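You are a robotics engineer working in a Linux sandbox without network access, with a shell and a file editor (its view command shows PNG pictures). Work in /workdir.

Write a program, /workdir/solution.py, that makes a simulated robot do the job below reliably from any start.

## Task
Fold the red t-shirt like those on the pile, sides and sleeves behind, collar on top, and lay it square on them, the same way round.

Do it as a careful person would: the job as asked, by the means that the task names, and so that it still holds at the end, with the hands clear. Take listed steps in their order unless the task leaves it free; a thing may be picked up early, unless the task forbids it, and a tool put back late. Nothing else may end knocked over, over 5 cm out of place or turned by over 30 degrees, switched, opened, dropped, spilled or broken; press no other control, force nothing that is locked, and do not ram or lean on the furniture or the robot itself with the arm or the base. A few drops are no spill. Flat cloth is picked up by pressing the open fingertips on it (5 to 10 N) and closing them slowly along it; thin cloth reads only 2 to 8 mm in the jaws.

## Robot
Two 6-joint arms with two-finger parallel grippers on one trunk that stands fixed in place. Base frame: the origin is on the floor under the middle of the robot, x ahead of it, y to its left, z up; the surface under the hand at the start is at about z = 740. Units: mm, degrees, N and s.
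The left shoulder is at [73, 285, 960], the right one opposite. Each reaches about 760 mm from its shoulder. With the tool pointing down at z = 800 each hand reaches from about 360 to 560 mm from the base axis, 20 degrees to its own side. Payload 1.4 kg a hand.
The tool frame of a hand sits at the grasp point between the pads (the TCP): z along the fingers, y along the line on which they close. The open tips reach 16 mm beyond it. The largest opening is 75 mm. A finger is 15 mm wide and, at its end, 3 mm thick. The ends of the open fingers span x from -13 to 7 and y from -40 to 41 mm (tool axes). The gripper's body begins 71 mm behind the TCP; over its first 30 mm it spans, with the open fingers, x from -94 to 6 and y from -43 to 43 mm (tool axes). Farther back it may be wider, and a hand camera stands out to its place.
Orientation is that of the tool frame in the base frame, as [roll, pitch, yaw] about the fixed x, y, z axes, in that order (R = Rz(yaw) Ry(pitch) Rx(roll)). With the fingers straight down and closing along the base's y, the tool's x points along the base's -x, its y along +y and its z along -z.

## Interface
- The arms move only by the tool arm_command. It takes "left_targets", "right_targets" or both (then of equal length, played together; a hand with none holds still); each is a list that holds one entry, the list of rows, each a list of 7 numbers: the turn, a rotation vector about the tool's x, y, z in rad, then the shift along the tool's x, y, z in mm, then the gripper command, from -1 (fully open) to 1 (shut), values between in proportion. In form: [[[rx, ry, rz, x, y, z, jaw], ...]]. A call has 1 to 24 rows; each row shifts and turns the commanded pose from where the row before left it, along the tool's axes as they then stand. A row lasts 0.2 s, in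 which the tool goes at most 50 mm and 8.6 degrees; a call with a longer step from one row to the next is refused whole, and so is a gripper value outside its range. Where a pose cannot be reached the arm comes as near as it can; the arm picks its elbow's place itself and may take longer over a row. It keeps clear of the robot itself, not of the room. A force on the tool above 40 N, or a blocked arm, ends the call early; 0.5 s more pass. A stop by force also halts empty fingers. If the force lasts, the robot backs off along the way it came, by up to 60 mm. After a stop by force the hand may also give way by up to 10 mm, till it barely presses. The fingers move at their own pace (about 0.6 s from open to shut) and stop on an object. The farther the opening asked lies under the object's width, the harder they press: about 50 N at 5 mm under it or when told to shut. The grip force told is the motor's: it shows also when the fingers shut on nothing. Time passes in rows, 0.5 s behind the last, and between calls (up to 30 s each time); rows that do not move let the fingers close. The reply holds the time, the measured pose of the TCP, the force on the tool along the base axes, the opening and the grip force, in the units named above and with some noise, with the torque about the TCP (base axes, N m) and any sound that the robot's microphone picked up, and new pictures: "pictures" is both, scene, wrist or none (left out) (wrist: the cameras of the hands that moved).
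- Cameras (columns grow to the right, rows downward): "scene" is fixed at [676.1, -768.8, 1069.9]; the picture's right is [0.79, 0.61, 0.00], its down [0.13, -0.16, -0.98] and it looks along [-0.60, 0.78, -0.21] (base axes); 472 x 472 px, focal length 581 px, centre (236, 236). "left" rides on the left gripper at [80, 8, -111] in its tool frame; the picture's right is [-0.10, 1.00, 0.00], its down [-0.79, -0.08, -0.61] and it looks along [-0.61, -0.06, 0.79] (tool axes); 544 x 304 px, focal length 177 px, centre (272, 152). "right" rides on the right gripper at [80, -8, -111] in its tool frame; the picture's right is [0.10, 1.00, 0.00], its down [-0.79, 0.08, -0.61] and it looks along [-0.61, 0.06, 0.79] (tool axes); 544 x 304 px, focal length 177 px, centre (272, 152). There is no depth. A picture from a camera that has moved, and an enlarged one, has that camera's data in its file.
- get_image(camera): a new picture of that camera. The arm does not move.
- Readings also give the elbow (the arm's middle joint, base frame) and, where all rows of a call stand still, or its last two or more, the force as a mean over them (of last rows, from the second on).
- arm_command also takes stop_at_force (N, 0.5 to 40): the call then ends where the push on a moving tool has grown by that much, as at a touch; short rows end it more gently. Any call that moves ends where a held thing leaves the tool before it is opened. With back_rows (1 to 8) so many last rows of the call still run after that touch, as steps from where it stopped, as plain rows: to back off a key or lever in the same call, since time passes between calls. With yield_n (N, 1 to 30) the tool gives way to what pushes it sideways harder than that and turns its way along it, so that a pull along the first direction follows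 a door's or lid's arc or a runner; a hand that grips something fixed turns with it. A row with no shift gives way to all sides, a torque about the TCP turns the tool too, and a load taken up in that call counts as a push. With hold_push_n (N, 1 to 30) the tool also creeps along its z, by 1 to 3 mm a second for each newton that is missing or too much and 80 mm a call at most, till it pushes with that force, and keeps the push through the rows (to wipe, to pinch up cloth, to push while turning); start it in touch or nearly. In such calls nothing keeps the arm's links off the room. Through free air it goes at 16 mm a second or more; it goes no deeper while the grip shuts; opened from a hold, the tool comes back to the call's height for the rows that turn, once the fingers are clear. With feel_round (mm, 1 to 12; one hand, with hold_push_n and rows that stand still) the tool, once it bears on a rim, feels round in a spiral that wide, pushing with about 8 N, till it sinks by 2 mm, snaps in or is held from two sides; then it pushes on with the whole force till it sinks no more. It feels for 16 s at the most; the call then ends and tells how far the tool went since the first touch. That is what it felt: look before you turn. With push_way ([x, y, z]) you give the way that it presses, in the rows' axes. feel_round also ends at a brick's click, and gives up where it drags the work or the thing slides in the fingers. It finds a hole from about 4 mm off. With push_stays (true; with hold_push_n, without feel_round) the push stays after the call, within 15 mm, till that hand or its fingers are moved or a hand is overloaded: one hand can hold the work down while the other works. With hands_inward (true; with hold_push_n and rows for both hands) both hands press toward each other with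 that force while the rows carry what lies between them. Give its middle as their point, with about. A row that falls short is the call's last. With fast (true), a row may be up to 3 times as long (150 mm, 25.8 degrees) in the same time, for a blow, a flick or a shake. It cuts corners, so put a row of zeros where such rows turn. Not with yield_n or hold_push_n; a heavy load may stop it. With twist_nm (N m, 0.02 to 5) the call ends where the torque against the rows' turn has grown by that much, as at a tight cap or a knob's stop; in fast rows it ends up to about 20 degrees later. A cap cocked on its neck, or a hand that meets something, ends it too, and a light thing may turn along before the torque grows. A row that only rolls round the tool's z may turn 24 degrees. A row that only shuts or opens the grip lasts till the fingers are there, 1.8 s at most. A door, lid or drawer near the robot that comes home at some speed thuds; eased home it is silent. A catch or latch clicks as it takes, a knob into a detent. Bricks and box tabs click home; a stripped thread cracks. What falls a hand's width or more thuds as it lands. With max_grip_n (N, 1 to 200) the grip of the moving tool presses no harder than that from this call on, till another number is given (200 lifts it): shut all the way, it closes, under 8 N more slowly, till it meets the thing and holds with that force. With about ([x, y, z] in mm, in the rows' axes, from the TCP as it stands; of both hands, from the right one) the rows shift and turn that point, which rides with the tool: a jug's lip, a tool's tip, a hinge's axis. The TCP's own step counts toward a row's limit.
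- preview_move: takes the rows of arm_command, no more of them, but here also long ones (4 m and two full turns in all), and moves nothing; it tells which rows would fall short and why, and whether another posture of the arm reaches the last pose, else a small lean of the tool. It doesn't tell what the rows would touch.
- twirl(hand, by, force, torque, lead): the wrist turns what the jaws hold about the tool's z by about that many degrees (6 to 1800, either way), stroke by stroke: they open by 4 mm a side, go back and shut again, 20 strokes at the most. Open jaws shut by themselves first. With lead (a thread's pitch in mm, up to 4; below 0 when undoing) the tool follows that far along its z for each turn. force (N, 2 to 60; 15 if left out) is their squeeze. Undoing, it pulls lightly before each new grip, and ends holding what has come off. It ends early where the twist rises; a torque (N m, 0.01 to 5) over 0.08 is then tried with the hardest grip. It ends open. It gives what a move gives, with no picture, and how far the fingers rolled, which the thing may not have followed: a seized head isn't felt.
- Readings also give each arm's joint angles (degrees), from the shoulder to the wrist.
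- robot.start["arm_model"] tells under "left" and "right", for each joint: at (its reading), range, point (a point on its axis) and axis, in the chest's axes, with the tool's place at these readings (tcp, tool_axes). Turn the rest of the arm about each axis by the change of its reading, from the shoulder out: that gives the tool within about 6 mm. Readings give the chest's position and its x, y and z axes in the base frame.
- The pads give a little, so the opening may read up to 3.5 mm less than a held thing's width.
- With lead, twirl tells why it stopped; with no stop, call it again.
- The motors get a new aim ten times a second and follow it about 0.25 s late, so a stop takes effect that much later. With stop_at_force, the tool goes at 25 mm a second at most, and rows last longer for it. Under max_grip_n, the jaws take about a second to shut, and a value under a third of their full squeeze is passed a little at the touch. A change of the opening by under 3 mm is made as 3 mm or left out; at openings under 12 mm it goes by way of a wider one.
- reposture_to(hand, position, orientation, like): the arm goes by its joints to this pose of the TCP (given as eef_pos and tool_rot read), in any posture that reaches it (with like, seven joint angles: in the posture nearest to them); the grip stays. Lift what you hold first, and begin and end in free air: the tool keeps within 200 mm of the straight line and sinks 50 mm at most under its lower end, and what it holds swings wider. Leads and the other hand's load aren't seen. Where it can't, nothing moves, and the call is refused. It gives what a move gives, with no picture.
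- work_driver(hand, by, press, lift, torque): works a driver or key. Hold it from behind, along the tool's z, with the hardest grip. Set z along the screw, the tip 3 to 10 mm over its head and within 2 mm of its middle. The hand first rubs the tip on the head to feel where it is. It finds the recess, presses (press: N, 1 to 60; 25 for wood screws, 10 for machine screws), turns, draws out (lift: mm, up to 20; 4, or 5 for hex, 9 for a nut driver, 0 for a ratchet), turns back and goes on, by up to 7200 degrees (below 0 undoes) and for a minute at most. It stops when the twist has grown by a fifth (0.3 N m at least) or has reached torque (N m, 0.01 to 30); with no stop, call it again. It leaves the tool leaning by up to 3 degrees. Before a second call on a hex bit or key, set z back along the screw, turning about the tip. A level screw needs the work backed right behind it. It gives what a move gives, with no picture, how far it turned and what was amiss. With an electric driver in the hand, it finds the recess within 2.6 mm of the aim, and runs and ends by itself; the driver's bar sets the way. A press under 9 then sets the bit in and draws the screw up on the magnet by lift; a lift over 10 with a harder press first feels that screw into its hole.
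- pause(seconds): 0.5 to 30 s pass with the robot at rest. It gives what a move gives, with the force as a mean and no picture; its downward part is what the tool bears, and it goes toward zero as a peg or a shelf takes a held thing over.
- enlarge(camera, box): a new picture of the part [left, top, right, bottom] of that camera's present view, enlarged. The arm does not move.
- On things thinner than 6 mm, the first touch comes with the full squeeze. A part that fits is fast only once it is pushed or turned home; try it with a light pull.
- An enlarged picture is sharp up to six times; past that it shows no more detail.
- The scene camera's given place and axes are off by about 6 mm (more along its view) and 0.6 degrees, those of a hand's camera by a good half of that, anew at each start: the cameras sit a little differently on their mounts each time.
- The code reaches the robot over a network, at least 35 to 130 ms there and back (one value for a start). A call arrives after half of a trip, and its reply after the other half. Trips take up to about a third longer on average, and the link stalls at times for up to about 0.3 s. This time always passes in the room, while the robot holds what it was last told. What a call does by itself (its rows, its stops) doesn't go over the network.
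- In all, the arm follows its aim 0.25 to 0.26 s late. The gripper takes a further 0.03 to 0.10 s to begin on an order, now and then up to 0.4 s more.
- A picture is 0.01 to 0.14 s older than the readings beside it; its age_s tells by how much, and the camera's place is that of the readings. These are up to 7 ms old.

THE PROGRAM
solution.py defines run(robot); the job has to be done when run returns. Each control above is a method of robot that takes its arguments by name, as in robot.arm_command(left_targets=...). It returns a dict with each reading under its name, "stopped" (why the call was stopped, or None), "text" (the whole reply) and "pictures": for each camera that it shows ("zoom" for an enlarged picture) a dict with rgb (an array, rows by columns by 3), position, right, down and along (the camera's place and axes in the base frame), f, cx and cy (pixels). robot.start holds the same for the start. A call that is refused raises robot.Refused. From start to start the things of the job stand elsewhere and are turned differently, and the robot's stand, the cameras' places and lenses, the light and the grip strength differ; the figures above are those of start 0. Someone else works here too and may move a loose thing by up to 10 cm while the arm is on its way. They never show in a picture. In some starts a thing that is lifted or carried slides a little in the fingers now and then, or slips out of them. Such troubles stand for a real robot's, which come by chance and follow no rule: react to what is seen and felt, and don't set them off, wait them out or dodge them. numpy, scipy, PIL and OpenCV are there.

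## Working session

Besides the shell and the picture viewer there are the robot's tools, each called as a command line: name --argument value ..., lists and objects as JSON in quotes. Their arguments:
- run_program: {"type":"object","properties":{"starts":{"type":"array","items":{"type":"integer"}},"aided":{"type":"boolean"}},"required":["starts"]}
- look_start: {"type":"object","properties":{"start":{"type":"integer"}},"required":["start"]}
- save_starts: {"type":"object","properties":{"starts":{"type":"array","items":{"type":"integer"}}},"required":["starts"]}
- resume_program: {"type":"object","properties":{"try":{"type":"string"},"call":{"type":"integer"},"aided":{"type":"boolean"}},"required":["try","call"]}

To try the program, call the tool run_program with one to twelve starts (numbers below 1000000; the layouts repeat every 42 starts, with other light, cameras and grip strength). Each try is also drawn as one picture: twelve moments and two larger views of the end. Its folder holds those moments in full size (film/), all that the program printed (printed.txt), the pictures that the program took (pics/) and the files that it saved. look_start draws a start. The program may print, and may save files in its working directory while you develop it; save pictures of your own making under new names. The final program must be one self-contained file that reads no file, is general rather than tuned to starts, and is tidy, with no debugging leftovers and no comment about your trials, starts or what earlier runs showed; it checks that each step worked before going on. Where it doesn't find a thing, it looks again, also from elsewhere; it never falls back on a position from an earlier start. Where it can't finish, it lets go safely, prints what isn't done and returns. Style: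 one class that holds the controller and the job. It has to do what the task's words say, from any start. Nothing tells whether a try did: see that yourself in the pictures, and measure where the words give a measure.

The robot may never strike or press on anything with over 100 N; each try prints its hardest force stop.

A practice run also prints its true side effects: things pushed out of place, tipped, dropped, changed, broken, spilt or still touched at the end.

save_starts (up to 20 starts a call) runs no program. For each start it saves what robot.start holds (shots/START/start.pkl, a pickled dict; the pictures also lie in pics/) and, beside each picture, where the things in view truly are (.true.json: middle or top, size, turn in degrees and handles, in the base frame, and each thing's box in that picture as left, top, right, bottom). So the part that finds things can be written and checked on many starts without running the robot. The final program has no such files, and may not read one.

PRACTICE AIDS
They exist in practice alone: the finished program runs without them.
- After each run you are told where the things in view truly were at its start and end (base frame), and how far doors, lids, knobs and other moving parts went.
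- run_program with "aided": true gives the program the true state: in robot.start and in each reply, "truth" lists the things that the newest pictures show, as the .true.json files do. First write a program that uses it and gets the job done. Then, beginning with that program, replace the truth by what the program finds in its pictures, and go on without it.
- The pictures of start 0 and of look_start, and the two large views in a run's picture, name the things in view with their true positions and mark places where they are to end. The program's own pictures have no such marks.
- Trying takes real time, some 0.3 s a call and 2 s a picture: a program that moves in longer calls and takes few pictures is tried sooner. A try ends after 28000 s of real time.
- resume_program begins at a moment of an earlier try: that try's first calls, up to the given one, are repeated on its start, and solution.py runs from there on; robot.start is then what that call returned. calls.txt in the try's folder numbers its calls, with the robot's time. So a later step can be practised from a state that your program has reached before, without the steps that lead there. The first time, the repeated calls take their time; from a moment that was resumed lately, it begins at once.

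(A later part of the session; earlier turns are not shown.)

View /workdir/view/m_left.jpg

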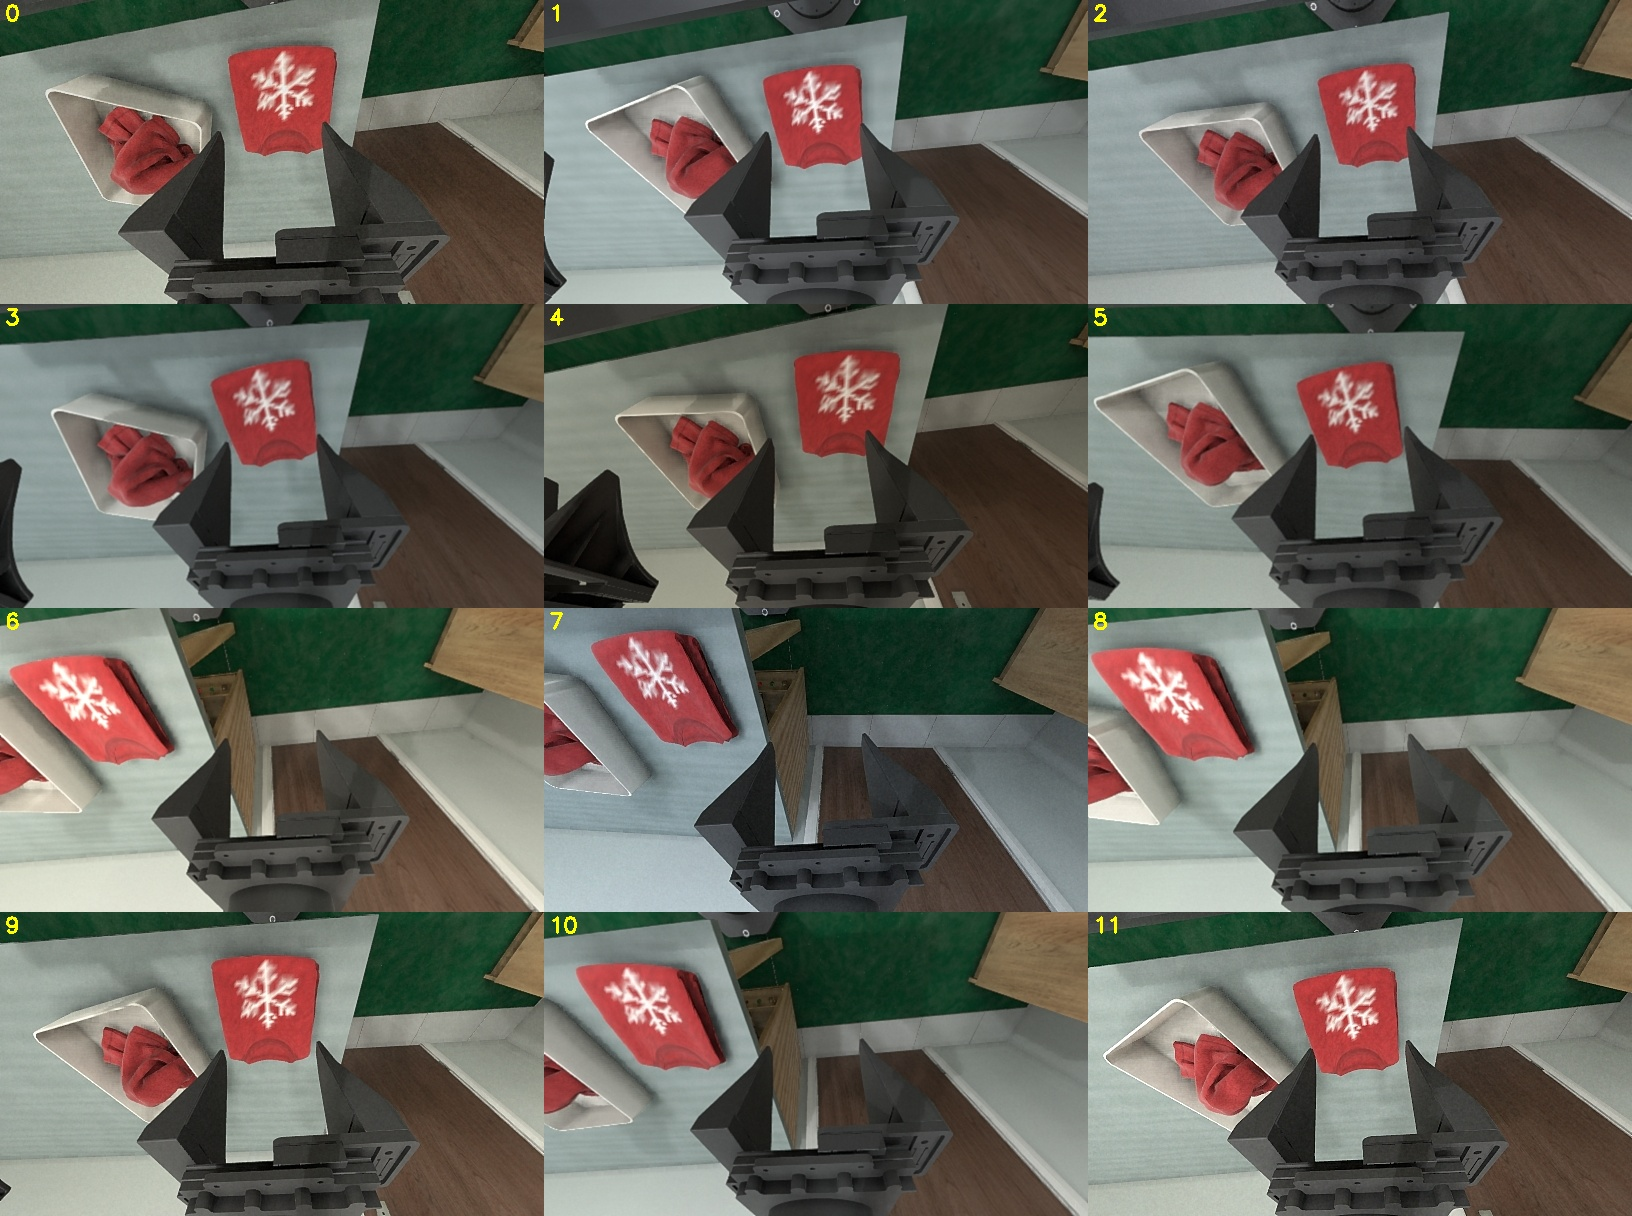

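View /workdir/view/m_scene.jpg

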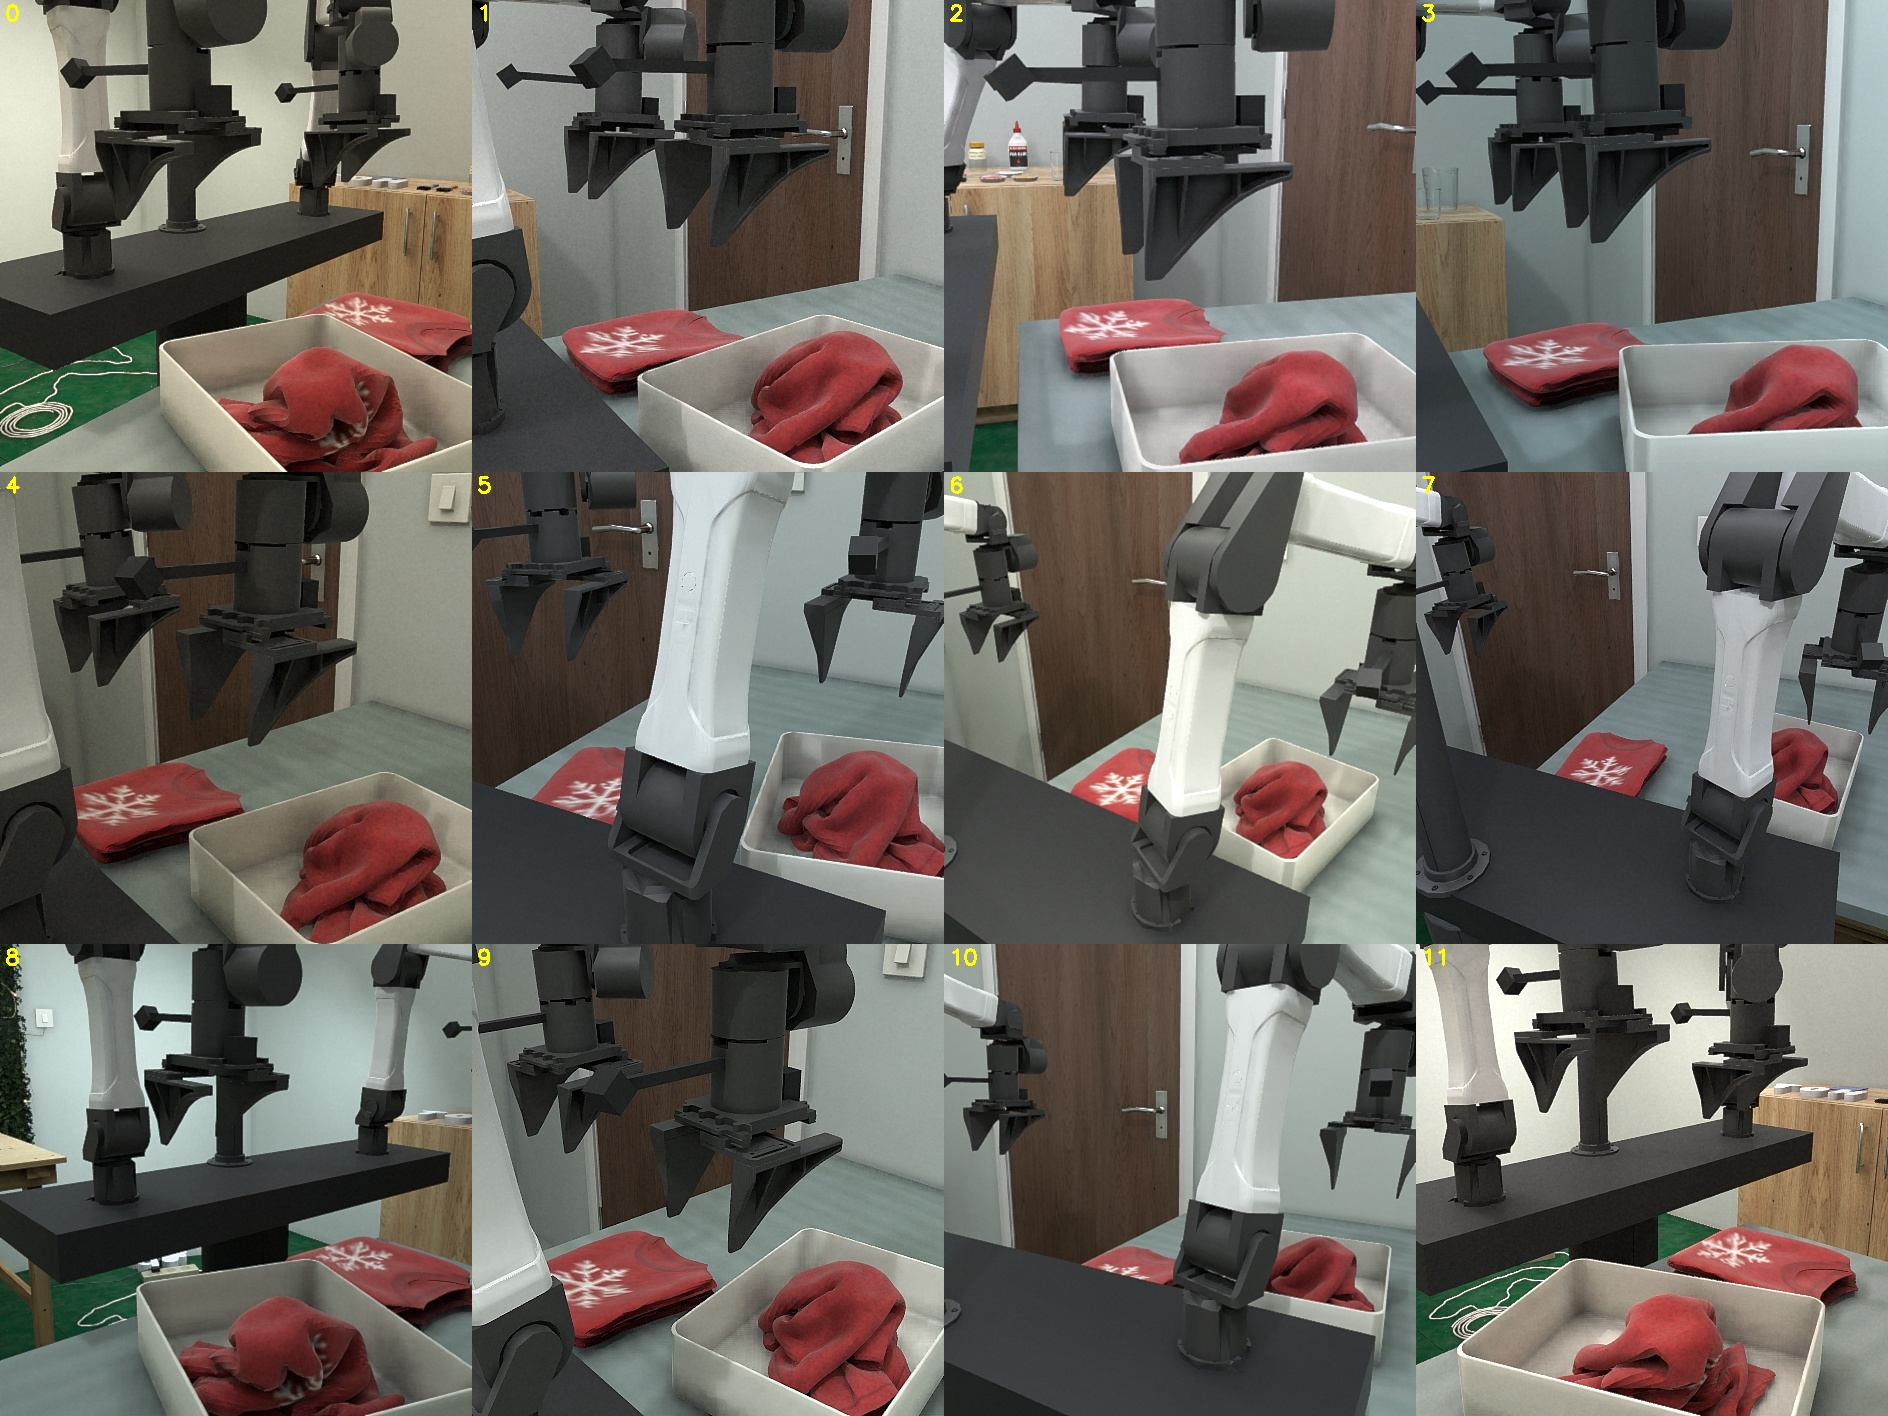

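View /workdir/view/m_right.jpg

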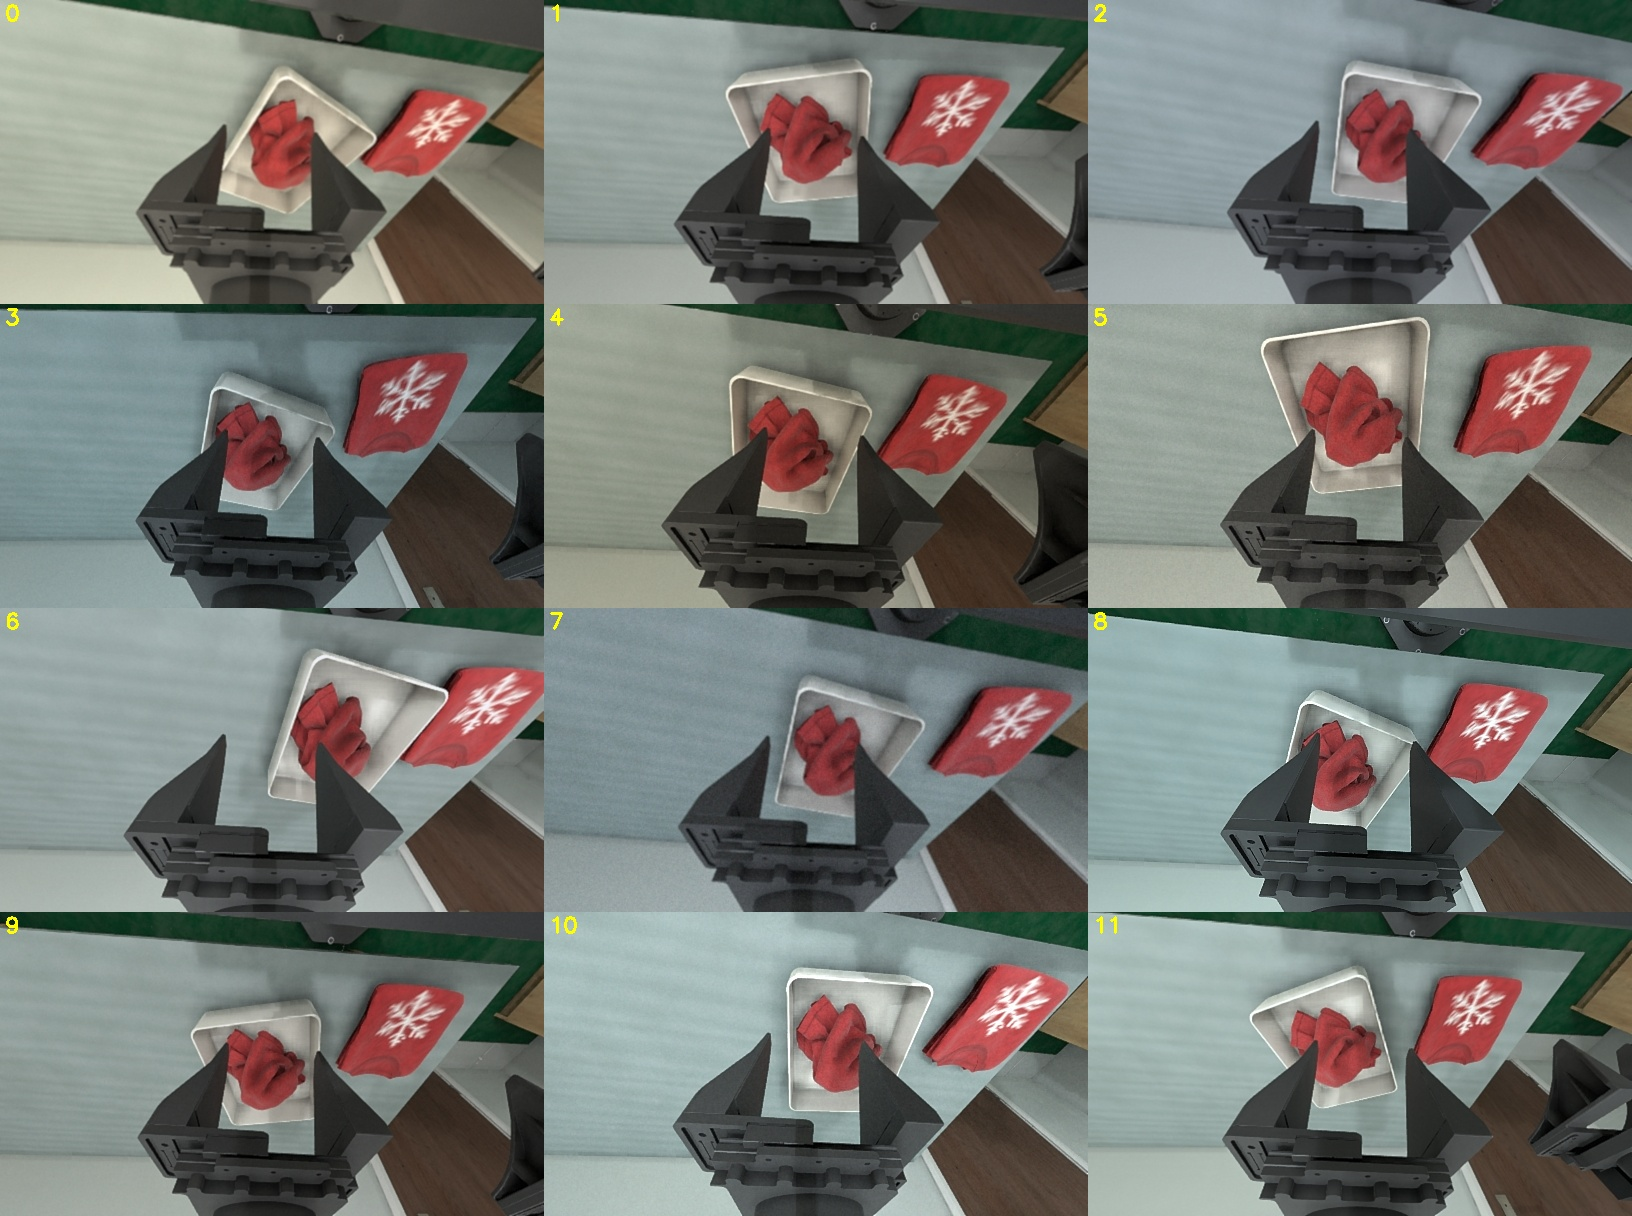

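```bash
cd /workdir && cat > tools/camchk.py <<'E'
import pickle,numpy as np
from scipy.spatial.transform import Rotation as Ro
np.set_printoptions(precision=3,suppress=True,linewidth=200)
for s in range(10):
    d=pickle.load(open(f'shots/{s}/start.pkl','rb'))
    for h in ['left','right']:
        R=Ro.from_euler('xyz',d[h+'_tool_rot'],degrees=True).as_matrix();p=np.array(d[h+'_eef_pos'])
        c=d['pictures'][h]
        print(s,h,R.T@(c['position']-p),R.T@c['right'],R.T@c['along'],c['f'],c['rgb'].shape)
E
python3 tools/camchk.py
cat > solution.py <<'E'
import numpy as np, os, sys, time
def run(robot):
    print(os.getcwd(), os.listdir('.'), os.path.exists('/workdir/tools'), sys.path)
    print([a for a in dir(robot) if not a.startswith('_')])
    t=time.time()
    r=robot.arm_command(right_targets=[[[0,0,0,0,0,10,-1]]*3])
    print(time.time()-t, r['text']); print(r.keys())
    t=time.time()
    r=robot.arm_command(right_targets=[[[0,0,0,0,0,0,-1]]*3])
    print(time.time()-t, r['text'])
    for i in range(4):
        t=time.time()
        r=robot.arm_command(right_targets=[[[0,0,0,0,0,0,-1]]*1])
        print(time.time()-t, r['time'], r['right_eef_pos'],r['right_tool_rot'])
    t=time.time()
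    r=robot.get_image(camera='right')
    print(time.time()-t, r['text'], r.keys())
    t=time.time()
    r=robot.enlarge(camera='right',box=[200,50,380,220])
    print(time.time()-t, r['text'], {k:(v if k!='rgb' else v.shape) for k,v in r['pictures']['zoom'].items()})
    t=time.time()
    r=robot.enlarge(camera='left',box=[0,0,544,304])
    print(time.time()-t, r['text'], {k:(v if k!='rgb' else v.shape) for k,v in r['pictures']['zoom'].items()})
    t=time.time()
    r=robot.enlarge(camera='left',box=[220,40,345,165])
    print(time.time()-t, r['text'], {k:(v if k!='rgb' else v.shape) for k,v in r['pictures']['zoom'].items()})
    t=time.time()
    r=robot.preview_move(right_targets=[[[0,0,0,-300,0,0,-1]]*2])
    print(time.time()-t, r)
    t=time.time()
    r=robot.pause(seconds=5)
    print(time.time()-t, r['text'])
    print(r.get('truth'))
E
```

```text
0 left [  80.018    6.828 -110.773] [-0.095  0.996 -0.   ] [-0.61  -0.058  0.79 ] 177.0 (304, 544, 3)
0 right [  79.95    -7.297 -109.966] [0.099 0.995 0.001] [-0.61  0.06  0.79] 177.0 (304, 544, 3)
1 left [  79.709    8.483 -110.507] [-0.097  0.995 -0.   ] [-0.61  -0.059  0.79 ] 177.0 (304, 544, 3)
1 right [  80.87    -7.458 -109.645] [0.098 0.995 0.   ] [-0.61  0.06  0.79] 177.0 (304, 544, 3)
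2 left [  80.007    6.981 -110.699] [-0.099  0.995 -0.   ] [-0.61  -0.061  0.79 ] 177.0 (304, 544, 3)
2 right [  80.019   -7.731 -109.374] [ 0.096  0.995 -0.001] [-0.61   0.059  0.79 ] 177.0 (304, 544, 3)
3 left [  81.199    7.073 -110.543] [-0.1    0.995 -0.001] [-0.611 -0.061  0.789] 177.0 (304, 544, 3)
3 right [  79.845   -7.917 -109.661] [0.096 0.995 0.001] [-0.611  0.058  0.789] 177.0 (304, 544, 3)
4 left [  79.992    6.998 -110.76 ] [-0.099  0.995  0.001] [-0.61  -0.061  0.79 ] 177.0 (304, 544, 3)
4 right [  79.709   -7.418 -109.466] [0.095 0.996 0.   ] [-0.609  0.058  0.791] 177.0 (304, 544, 3)
5 left [  81.396    7.548 -110.449] [-0.097  0.995 -0.   ] [-0.609 -0.059  0.791] 177.0 (304, 544, 3)
5 right [  79.965   -8.496 -109.81 ] [0.097 0.995 0.001] [-0.61   0.059  0.79 ] 177.0 (304, 544, 3)
6 left [  80.565    8.625 -110.35 ] [-0.099  0.995 -0.001] [-0.608 -0.059  0.792] 177.0 (304, 544, 3)
6 right [  80.88   -7.9  -109.67] [ 0.097  0.995 -0.001] [-0.608  0.06   0.792] 177.0 (304, 544, 3)
7 left [  79.449    7.905 -110.443] [-0.099  0.995 -0.001] [-0.608 -0.059  0.792] 177.0 (304, 544, 3)
7 right [  80.571   -7.523 -109.694] [ 0.096  0.995 -0.001] [-0.609  0.06   0.791] 177.0 (304, 544, 3)
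8 left [  79.234    7.972 -110.635] [-0.098  0.995  0.001] [-0.609 -0.06   0.791] 177.0 (304, 544, 3)
8 right [  80.65    -7.119 -109.233] [ 0.097  0.995 -0.001] [-0.609  0.06   0.791] 177.0 (304, 544, 3)
9 left [  79.714    7.675 -110.427] [-0.097  0.995 -0.   ] [-0.609 -0.059  0.791] 177.0 (304, 544, 3)
9 right [  80.536   -7.704 -109.901] [ 0.097  0.995 -0.   ] [-0.608  0.059  0.792] 177.0 (304, 544, 3)
```

run_program --starts '[0]' --aided true

```text
start 0: the program ran to its end; ended at 12 s after 12 calls; force stops 0; side effects: none; picture: runs/005_start0/film.png
truly, at the start (base frame, mm): red t-shirt middle [430.0, -320.0, 776.0], its own corners (two of the hem, then the upper outer ends) [[459.0, -246.0, 745.0], [436.0, -315.0, 745.0], [319.0, -323.0, 745.0], [522.0, -302.0, 745.0]], the middle of its top edge [373.0, -387.0, 749.0], 21% lying open; folded red t-shirt middle [362.0, -9.0, 771.0], turned -94.0 degrees; folded red t-shirt middle [372.0, -10.0, 750.0], turned -97.0 degrees; shirt basket middle [422.0, -313.0, 780.0], turned 155.0 degrees
truly, at the end (base frame, mm): red t-shirt middle [430.0, -320.0, 776.0], its own corners (two of the hem, then the upper outer ends) [[459.0, -246.0, 745.0], [436.0, -315.0, 745.0], [319.0, -323.0, 745.0], [522.0, -302.0, 745.0]], the middle of its top edge [373.0, -387.0, 749.0], 21% lying open; folded red t-shirt middle [362.0, -9.0, 771.0], turned -94.0 degrees; folded red t-shirt middle [372.0, -10.0, 750.0], turned -97.0 degrees; shirt basket middle [422.0, -313.0, 780.0], turned 155.0 degrees
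 its end (1 is at the shoulder); short by 91.0 mm and 0.0 degrees; no clear posture reaches the last pose from here)', 'truth': [{'name': 'red t-shirt', 'centre': [430.0, -320.0, 776.0], 'corners': [[303.0, -314.0, 752.0], [347.0, -391.0, 746.0], [549.0, -297.0, 747.0], [517.0, -248.0, 748.0]], 'top_z': 855.0, 'own_corners': [[459.0, -246.0, 745.0], [436.0, -315.0, 745.0], [319.0, -323.0, 745.0], [522.0, -302.0, 745.0]], 'lies_open': 0.21, 'neck': [373.0, -387.0, 749.0]}, {'name': 'folded red t-shirt', 'centre': [362.0, -9.0, 771.0], 'size': [189.0, 229.0, 21.0], 'yaw': -94.0, 'tilt': 0, 'foot_top_z': [761.0, 782.0]}, {'name': 'folded red t-shirt', 'centre': [372.0, -10.0, 750.0], 'size': [189.0, 229.0, 21.0], 'yaw': -97.0, 'tilt': 0, 'foot_top_z': [738.0, 762.0]}, {'name': 'shirt basket', 'centre': [422.0, -313.0, 780.0], 'size': [300.0, 230.0, 80.0], 'yaw': 155.0, 'tilt': 0, 'foot_top_z': [740.0, 820.0]}], 'pictures': {}}
8.859644889831543 time: 11.5
left_eef_pos: [271.9, -10.8, 986.5]
left_tool_rot: [-179.9, -0.1, 179.8]
left_contact_force: [0.4, 0.8, 0.4]
left_mean force: [0.11, -0.17, 0.12]
left_torque: [-0.02, 0.02, -0.01]
left_opening: 74.9
left_grip_force: 0.0
left_joint angles: [50.5, 30.4, 0.0, 64.4, 85.2, 89.8, 50.3]
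left_elbow: [158.3, 180.8, 1188.0]
right_eef_pos: [256.9, -376.9, 957.7]
right_tool_rot: [179.9, 0.2, -179.7]
right_contact_force: [0.4, 0.0, 0.1]
right_mean force: [-0.01, 0.18, 0.13]
right_torque: [0.01, 0.0, 0.0]
right_opening: 74.9
right_grip_force: 0.2
right_joint angles: [-17.8, -4.1, 0.0, 113.5, 70.4, 89.8, -18.1]
right_elbow: [61.1, -299.9, 1223.0]
chest position: [-0.1, -0.0, 960.0]
chest axes: [[1.0, 0.0, 0.0], [0.0, 1.0, 0.0], [0.0, 0.0, 1.0]]
[{'name': 'red t-shirt', 'centre': [430.0, -320.0, 776.0], 'corners': [[303.0, -314.0, 752.0], [347.0, -391.0, 746.0], [549.0, -297.0, 747.0], [517.0, -248.0, 748.0]], 'top_z': 855.0, 'own_corners': [[459.0, -246.0, 745.0], [436.0, -315.0, 745.0], [319.0, -323.0, 745.0], [522.0, -302.0, 745.0]], 'lies_open': 0.21, 'neck': [373.0, -387.0, 749.0]}, {'name': 'folded red t-shirt', 'centre': [362.0, -9.0, 771.0], 'size': [189.0, 229.0, 21.0], 'yaw': -94.0, 'tilt': 0, 'foot_top_z': [761.0, 782.0]}, {'name': 'folded red t-shirt', 'centre': [372.0, -10.0, 750.0], 'size': [189.0, 229.0, 21.0], 'yaw': -97.0, 'tilt': 0, 'foot_top_z': [738.0, 762.0]}, {'name': 'shirt basket', 'centre': [422.0, -313.0, 780.0], 'size': [300.0, 230.0, 80.0], 'yaw': 155.0, 'tilt': 0, 'foot_top_z': [740.0, 820.0]}]
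```

```bash
cd /workdir; ls -R runs/005_start0; cat runs/005_start0/calls.txt; cut -c1-600 runs/005_start0/printed.txt | grep -v "^left_\|^chest" | head -80
```

```text
runs/005_start0:
calls.txt
film
film.png
pics
printed.txt
solution.py

runs/005_start0/film:
00_0s.png
01_0s.png
02_6s.png
03_6s.png
04_6s.png
05_6s.png
06_12s.png
07_12s.png
08_12s.png
09_12s.png
10_12s.png
11_12s.png

runs/005_start0/pics:
000_left.json
000_left.png
000_right.json
000_right.png
000_scene.json
000_scene.png
008_right.json
008_right.png
009_zoom.json
009_zoom.png
010_zoom.json
010_zoom.png
011_zoom.json
011_zoom.png
1 1.2 s arm_command
2 2.3 s arm_command
3 3.1 s arm_command
4 4.0 s arm_command
5 4.8 s arm_command
6 5.6 s arm_command
7 5.6 s get_image
8 5.7 s enlarge
9 5.8 s enlarge
10 5.9 s enlarge
11 6.0 s preview_move
12 11.5 s pause
['Refused', 'start']
1.6393542289733887 time: 1.2
right_eef_pos: [257.2, -377.0, 957.8]
right_tool_rot: [179.9, 0.2, -179.7]
right_contact_force: [-0.1, 0.8, -0.1]
right_torque: [0.02, 0.01, 0.01]
right_opening: 74.9
right_grip_force: 0.1
right_joint angles: [-17.8, -4.1, 0.0, 113.5, 70.4, 89.8, -18.1]
right_elbow: [61.1, -299.9, 1223.0]
right joints allow a turn about the tool's z of: [150.0, -100.0]
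dict_keys(['stopped', 'text', 'time', 'left_eef_pos', 'left_tool_rot', 'left_contact_force', 'left_torque', 'left_opening', 'left_grip_force', 'left_joint angles', 'left_elbow', 'right_eef_pos', 'right_tool_rot', 'right_contact_force', 'right_torque', 'right_opening', 'right_grip_force', 'right_joint angles', 'right_elbow', "right joints allow a turn about the tool's z of", 'chest position', 'chest axes', 'truth', 'pictures'])
1.1308033466339111 time: 2.3
right_eef_pos: [257.1, -376.9, 957.8]
right_tool_rot: [179.9, 0.2, -179.7]
right_contact_force: [0.4, -0.9, 0.4]
right_mean force: [0.12, 0.14, 0.33]
right_torque: [-0.04, 0.02, 0.01]
right_opening: 74.9
right_grip_force: 0.0
right_joint angles: [-17.8, -4.1, 0.0, 113.5, 70.4, 89.8, -18.1]
right_elbow: [61.1, -299.9, 1223.0]
right joints allow a turn about the tool's z of: [150.0, -100.0]
0.7197830677032471 3.1 [257.1, -376.9, 957.8] [179.9, 0.2, -179.7]
1.5356316566467285 4.0 [257.1, -376.9, 957.8] [179.9, 0.2, -179.7]
1.3100183010101318 4.8 [257.0, -376.9, 957.8] [179.9, 0.2, -179.7]
1.2700302600860596 5.6 [257.0, -376.9, 957.8] [179.9, 0.2, -179.7]
1.298523187637329 taken dict_keys(['stopped', 'text', 'taken', 'truth', 'pictures'])
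0.8338193893432617 1.79 times; it has an f, cx and cy of its own {'position': array([ 176.7, -385.2, 1067.5]), 'right': array([-0.1043,  0.9946,  0.0019]), 'down': array([0.7836, 0.081 , 0.616 ]), 'along': array([ 0.6125,  0.0658, -0.7877]), 'f': 316.5, 'cx': 239.8, 'cy': 182.4, 'age_s': 0.024, 'rgb': (304, 544, 3)}
0.9250466823577881 1.00 times; it has an f, cx and cy of its own {'position': array([ 192.2,   -3.5, 1097.5]), 'right': array([ 0.0989,  0.9951, -0.0018]), 'down': array([ 0.7877, -0.0772,  0.6112]), 'along': array([ 0.6081, -0.0618, -0.7915]), 'f': 177.0, 'cx': 272.0, 'cy': 152.0, 'age_s': 0.045, 'rgb': (304, 544, 3)}
0.8918740749359131 2.43 times; it has an f, cx and cy of its own {'position': array([ 192.2,   -3.5, 1097.5]), 'right': array([ 0.0989,  0.9951, -0.0018]), 'down': array([ 0.7877, -0.0772,  0.6112]), 'along': array([ 0.6081, -0.0618, -0.7915]), 'f': 430.4, 'cx': 246.5, 'cy': 272.4, 'age_s': 0.036, 'rgb': (304, 544, 3)}
0.40145277976989746 {'stopped': None, 'text': 'right hand would fall short: row 1, 2 (row 1: joint 4 at its end (1 is at the shoulder); short by 91.0 mm and 0.0 degrees; no clear posture reaches the last pose from here)', 'right hand would fall short': 'row 1, 2 (row 1: joint 4 at its end (1 is at the shoulder); short by 91.0 mm and 0.0 degrees; no clear posture reaches the last pose from here)', 'truth': [{'name': 'red t-shirt', 'centre': [430.0, -320.0, 776.0], 'corners': [[303.0, -314.0, 752.0], [347.0, -391.0, 746.0], [549.0, -297.0, 747.0], [517.0, -248.0, 748.0]], 'top_z': 855.0, 'own_co
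8.859644889831543 time: 11.5
right_eef_pos: [256.9, -376.9, 957.7]
right_tool_rot: [179.9, 0.2, -179.7]
right_contact_force: [0.4, 0.0, 0.1]
right_mean force: [-0.01, 0.18, 0.13]
right_torque: [0.01, 0.0, 0.0]
right_opening: 74.9
right_grip_force: 0.2
right_joint angles: [-17.8, -4.1, 0.0, 113.5, 70.4, 89.8, -18.1]
right_elbow: [61.1, -299.9, 1223.0]
[{'name': 'red t-shirt', 'centre': [430.0, -320.0, 776.0], 'corners': [[303.0, -314.0, 752.0], [347.0, -391.0, 746.0], [549.0, -297.0, 747.0], [517.0, -248.0, 748.0]], 'top_z': 855.0, 'own_corners': [[459.0, -246.0, 745.0], [436.0, -315.0, 745.0], [319.0, -323.0, 745.0], [522.0, -302.0, 745.0]], 'lies_open': 0.21, 'neck': [373.0, -387.0, 749.0]}, {'name': 'folded red t-shirt', 'centre': [362.0, -9.0, 771.0], 'size': [189.0, 229.0, 21.0], 'yaw': -94.0, 'tilt': 0, 'foot_top_z': [761.0, 782.0]}, {'name': 'folded red t-shirt', 'centre': [372.0, -10.0, 750.0], 'size': [189.0, 229.0, 21.0], 'yaw': -
```

View /workdir/runs/005_start0/film.png

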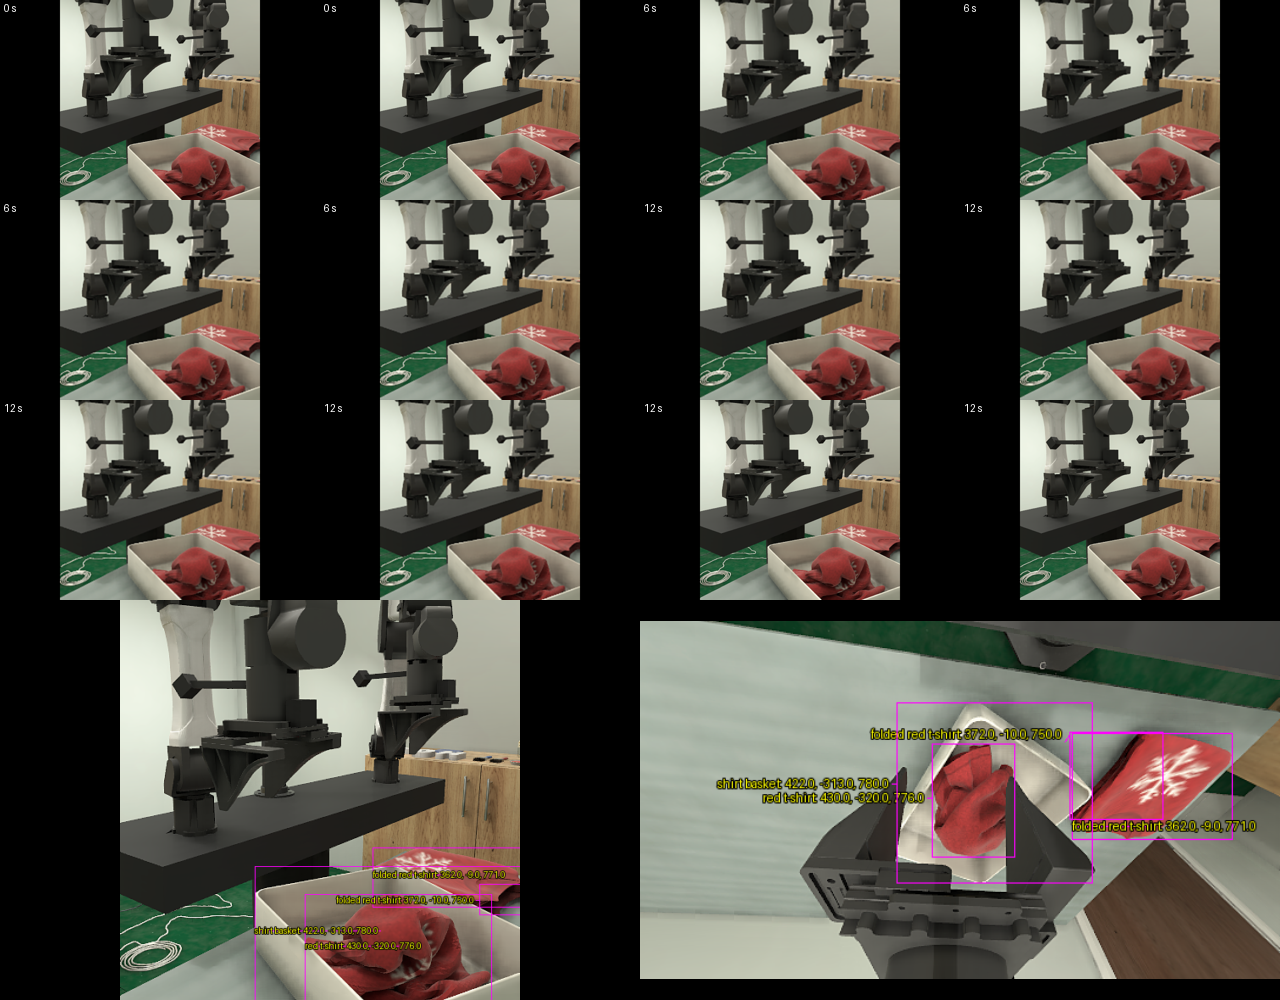

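```bash
mkdir -p /workdir/dev && cd /workdir && cat > dev/base.py <<'E'
import numpy as np, cv2, pickle, os, time
from scipy.spatial.transform import Rotation as Rot, Slerp
np.set_printoptions(precision=1,suppress=True,linewidth=200)
TABLE=740.0
SIDE={'left':1.0,'right':-1.0}
UP=np.array([0,0,1.0])
def unit(v):
    v=np.asarray(v,float); return v/max(np.linalg.norm(v),1e-9)
def rot(axis,deg): return Rot.from_rotvec(unit(axis)*np.radians(deg)).as_matrix()
def heading(deg): return np.array([np.cos(np.radians(deg)),np.sin(np.radians(deg)),0.0])
def tool(yaw=0.0,tilt=0.0,roll=0.0):
    """fingers down, leaning by tilt toward heading yaw, then rolled about z"""
    return rot(UP,yaw)@rot([0,1,0],-tilt)@np.diag([-1.0,1,-1])@rot(UP,roll)
LO=np.array([-148,-88,2,-88,2,-118.]);HI=np.array([173,118,175,88,178,118.])
L1,L2,L3,L4,OFF,BEND=264.0,252.3,74.0,166.4,44.0,13.76
def foot(h): return np.array([60.0,300*SIDE[h],960.0])
def fk(h,q):
    s=-SIDE[h]
    a=s*q[0]; r=heading(a)
    d=lambda t: r*np.sin(np.radians(t))+UP*np.cos(np.radians(t))
    sh=foot(h)+20*r; el=sh+L1*d(q[1]); wr=el+L2*d(q[1]+q[2]-BEND); t=q[1]+q[2]+q[3]; w=wr+L3*d(t)
    R=tool(a,180-t)@rot([1,0,0],s*(q[4]-90))@rot(UP,s*q[5])
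    return w+R@np.array([OFF,0,L4]),R,(sh,el,wr,w)
def ik(h,p,R):
    s=-SIDE[h]
    w=np.asarray(p,float)-R@np.array([OFF,0,L4])-foot(h)
    a=np.degrees(np.arctan2(w[1],w[0])); r=heading(a)
    z=R[:,2]; t=np.degrees(np.arctan2(z@r,z[2]))
    if t<-60: t+=360
    M=tool(a,180-t).T@R
    q5=np.degrees(np.arctan2(-M[1,2],M[2,2])); q6=np.degrees(np.arctan2(-M[0,1],M[0,0]))
    u=w@r-20-L3*np.sin(np.radians(t)); v=w[2]-L3*np.cos(np.radians(t))
    D=np.hypot(u,v); c=(D*D-L1*L1-L2*L2)/(2*L1*L2)
    if abs(c)>1: return None
    e=np.arccos(c); q2=np.degrees(np.arctan2(u,v)-np.arctan2(L2*np.sin(e),L1+L2*np.cos(e))); q3=np.degrees(e)+BEND
    return np.array([s*a,q2,q3,t-q2-q3,90+s*q5,s*q6])
def margin(h,p,R):
    q=ik(h,p,R)
    if q is None: return -99
    return min((q-LO).min(),(HI-q).min(),q[2]-BEND-12)
def az(h,p): return np.degrees(np.arctan2(p[1]-300*SIDE[h],p[0]-60))
class Base:
    def __init__(s,robot):
        s.r=robot; s.st=dict(robot.start); s.n=0; s.pics={}
        s.jaw={h:(-1.0 if s.st.get(h+'_opening',75)>60 else 1.0) for h in SIDE}
        s.log=[]
    def take(s,r):
        s.st.update({k:v for k,v in r.items()}); s.n+=1
        if r.get('stopped'): print('  stopped:',r['stopped'])
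        return r
    def pose(s,h): return np.array(s.st[h+'_eef_pos'],float),Rot.from_euler('xyz',s.st[h+'_tool_rot'],degrees=True).as_matrix()
    def q(s,h): return np.delete(np.array(s.st[h+'_joint angles'],float),2)
    def play(s,paths,**kw):
        """paths: hand -> list of (p,R,jaw), one per row"""
        n=max(len(v) for v in paths.values()); rows={}
        for h,path in paths.items():
            p0,R0=s.pose(h); out=[]
            path=list(path)+[path[-1]]*(n-len(path))
            for p,R,j in path:
                out.append([*Rot.from_matrix(R0.T@R).as_rotvec(),*(R0.T@(p-p0)),j]); p0,R0=p,R
            rows[h]=np.array(out).tolist(); s.jaw[h]=path[-1][2]
        for i in range(0,n,24):
            r=s.take(s.r.arm_command(**{h+'_targets':[v[i:i+24]] for h,v in rows.items()},**kw))
            if r['stopped']: break
        return r
    def line(s,targets,step=40,turn=8,**kw):
        """targets: hand -> list of (p,R) waypoints (equal counts), straight between"""
        cur={h:s.pose(h) for h in targets}; paths={h:[] for h in targets}
        for k in range(len(next(iter(targets.values())))):
            n=1
            for h in targets:
                p,R=targets[h][k][:2]
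                n=max(n,int(np.ceil(np.linalg.norm(p-cur[h][0])/step)),int(np.ceil(np.degrees(Rot.from_matrix(cur[h][1].T@R).magnitude())/turn)))
            for h in targets:
                p,R=targets[h][k][:2]; p=np.asarray(p,float); p0,R0=cur[h]; rv=Rot.from_matrix(R0.T@R).as_rotvec()
                j=targets[h][k][2] if len(targets[h][k])>2 else (paths[h][-1][2] if paths[h] else s.jaw[h])
                for i in range(1,n+1): paths[h].append((p0+(p-p0)*i/n,R0@Rot.from_rotvec(rv*i/n).as_matrix(),j))
                cur[h]=(p,R)
        for h in paths:
            m=min(margin(h,p,R) for p,R,_ in paths[h])
            if m<0: print('  WARN margin',h,m)
        return s.play(paths,**kw)
    def go(s,h,p,R=None,**kw): return s.line({h:[(np.array(p,float),s.pose(h)[1] if R is None else R)]},**kw)
    def swing(s,targets,step=45,turn=8,**kw):
        """joint-space move"""
        qs={}
        for h,(p,R) in targets.items():
            q1=ik(h,np.array(p,float),R); assert q1 is not None,(h,p)
            if margin(h,p,R)<0: print('  WARN margin',h,q1)
            qs[h]=(ik(h,*s.pose(h)),q1)
            if qs[h][0] is None: qs[h]=(s.q(h),q1)
        n=1
        while True:
            paths={h:[fk(h,a+(b-a)*i/n)[:2]+(s.jaw[h],) for i in range(n+1)] for h,(a,b) in qs.items()}
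            if all(np.linalg.norm(a[0]-b[0])<=step and np.degrees(Rot.from_matrix(a[1].T@b[1]).magnitude())<=turn for v in paths.values() for a,b in zip(v,v[1:])): break
            n+=1
        return s.play({h:v[1:] for h,v in paths.items()},**kw)
    def grip(s,h,j,n=1,**kw):
        p,R=s.pose(h); j0=s.jaw[h]
        return s.play({h:[(p,R,j0+(j-j0)*(i+1)/n) for i in range(n)]},**kw)
    def pic(s,cam,name=None,box=None):
        r=s.r.get_image(camera=cam) if box is None else s.r.enlarge(camera=cam,box=[int(b) for b in box])
        s.take(r); c=dict(r['pictures'][cam if box is None else 'zoom'])
        c['cam']=cam; c['state']={k:v for k,v in s.st.items() if k not in('pictures','text')}
        if name:
            cv2.imwrite(name+'.png',c['rgb'][:,:,::-1]); pickle.dump(c,open(name+'.pkl','wb'))
        return c
    def tell(s,h,tag=''):
        st=s.st; print(tag,h,'t',st['time'],'p',st[h+'_eef_pos'],'r',st[h+'_tool_rot'],'F',st[h+'_contact_force'],'op',st[h+'_opening'],'g',st[h+'_grip_force'],flush=True)
    def truth(s,name='red t-shirt'):
        for t in s.st.get('truth',[]):
            if t['name']==name: return t
def cam_tool(h,eye,look,spin=0.0):
    """tool pose that puts the camera at eye, with the picture's centre toward look"""
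    d=unit(np.array(look,float)-eye); yaw=np.degrees(np.arctan2(d[1],d[0])); t=np.degrees(np.arccos(-d[2]))
    R=rot(d,spin)@tool(yaw+3.5*SIDE[h]*0,t-37.6)
    return np.array(eye,float)-R@np.array([80,8*SIDE[h],-110.]),R
E
cat > /tmp/t.py <<'E'
import sys; sys.path.insert(0,'/workdir/dev')
from base import *
for s in [0,1,6,11,27]:
    d=pickle.load(open(f'/workdir/shots/{s}/start.pkl','rb'))
    for h in SIDE:
        q=np.delete(d[h+'_joint angles'],2); p,R,_=fk(h,q)
        R0=Rot.from_euler('xyz',d[h+'_tool_rot'],degrees=True).as_matrix()
        print(h,q,p-d[h+'_eef_pos'],np.degrees(Rot.from_matrix(R.T@R0).as_rotvec()),ik(h,np.array(d[h+'_eef_pos']),R0)-q)
# check against arm model at random q
d=pickle.load(open(f'/workdir/shots/0/start.pkl','rb'))
for h in SIDE:
    m=d['arm_model'][h]
    for k in range(3):
        q=np.array([20,20,80,30,90,0.])+np.random.uniform(-40,40,6); q7=np.insert(q,2,0)
        p=np.array(m['tcp']);R=np.array(m['tool_axes']).T
        for j in range(6,-1,-1):
            if j==2: continue
            Q=rot(m['axis'][j],q7[j]-m['at'][j]); p=Q@(p-m['point'][j])+m['point'][j]; R=Q@R
        p2,R2,_=fk(h,q); print(h,p+[0,0,960]-p2,np.degrees(Rot.from_matrix(R.T@R2).as_rotvec()),ik(h,p2,R2)-q)
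E
python3 /tmp/t.py
```

```text
left [50.5 30.4 64.4 85.2 89.8 50.3] [-0.2 -0.2  0.2] [-0.  -0.1 -0. ] [-0.  -0.   0.1 -0.1  0.1 -0. ]
right [-17.7  -4.3 107.4  76.9  89.8 -18. ] [ 0.2  0.3 -0.3] [-0. -0. -0.] [-0.1 -0.1 -0.   0.  -0.  -0.1]
left [50.3 30.  65.  84.9 89.8 50.2] [-0.1 -0.1 -0.4] [ 0.1  0.  -0. ] [-0.1 -0.1  0.  -0.  -0.1 -0.1]
right [  0.8  -5.8 108.8  77.2  89.8   0.9] [ 0.  -0.1 -0.2] [-0. -0. -0.] [ 0.  -0.  -0.   0.1 -0.   0. ]
left [-0.1  4.  99.2 77.1 90.2 -0.1] [ 0.1 -0.2 -0. ] [ 0.  -0.  -0.1] [-0.1 -0.   0.   0.   0.   0. ]
right [-27.    8.8  93.7  77.5  89.8 -26.8] [ 0.1  0.3 -0. ] [-0. -0. -0.] [-0.1  0.  -0.   0.  -0.  -0.1]
left [52.9 35.4 56.5 87.5 89.7 52.8] [ 0.5 -0.  -0. ] [ 0.  0. -0.] [ 0.  -0.1  0.2 -0.1 -0.   0. ]
right [ 1.5 -4.5 99.1 85.6 89.7  1.4] [-0.2 -0.  -0.1] [-0.  -0.   0.1] [-0.   0.  -0.1  0.  -0.   0.1]
left [-0.2  4.7 89.5 85.6 90.2 -0.1] [ 0.2 -0.1 -0. ] [-0.1 -0.  -0. ] [ 0.  -0.   0.   0.   0.1  0. ]
right [ 0.7 -5.3 99.5 86.  89.7  0.7] [-0.3 -0.2  0.1] [-0. -0. -0.] [ 0.  0. -0. -0. -0.  0.]
left [-0.1  0.   0.1] [0. 0. 0.] [-0.  0. -0.  0.  0.  0.]
left [-0.1 -0.   0.2] [-0.  0.  0.] [ 0. -0.  0.  0.  0.  0.]
left [-0.1  0.1  0.2] [0. 0. 0.] [-0.  0. -0.  0.  0.  0.]
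right [-0.  -0.   0.2] [-0.  0.  0.] [ 0. -0.  0.  0.  0. -0.]
right [-0.1 -0.   0.1] [-0.  0.  0.] [-0.  0.  0. -0.  0. -0.]
right [-0.1 -0.   0. ] [0. 0. 0.] [-0. -0.  0. -0.  0.  0.]
```

```bash
cd /workdir && cat > solution.py <<'E'
import sys; sys.path.insert(0,'/workdir/dev')
from base import *
def run(robot):
    b=Base(robot); t0=time.time()
    # close look at pile and heap
    b.swing({'left':(np.array([330,20,930.]),tool(-45,-10,0)),'right':(np.array([400,-330,950.]),tool(0,-15,0))})
    b.tell('left');b.tell('right')
    b.pic('left','a_left'); b.pic('right','a_right')
    b.pic('right','a_rz',[150,20,400,160])
    b.swing({'left':(np.array([330,200,1100.]),tool(-35,30,0)),'right':(np.array([400,-500,1100.]),tool(-30,25,0))})
    b.tell('left');b.tell('right')
    b.pic('left','b_left'); b.pic('right','b_right')
    b.swing({'right':(np.array([440,-320,900.]),tool(0,0,0))})
    b.go('right',[440,-320,815.])
    b.tell('right','down')
    b.grip('right',1.0); b.tell('right','shut')
    b.go('right',[440,-320,960.])
    b.tell('right','up')
    b.line({'right':[(np.array([450,-300,1150.]),tool(0,45)),(np.array([450,-250,1400.]),tool(8,90))]})
    b.tell('right','up'); print(b.truth())
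    b.swing({'left':cam_tool('left',np.array([250,200,1150.]),[450,-250,1000])})
    b.pic('left','c_left'); b.pic('right','c_right'); b.pic('scene','c_scene'); print(b.truth())
    print('real',time.time()-t0)
E
```

```text
(no output)
```

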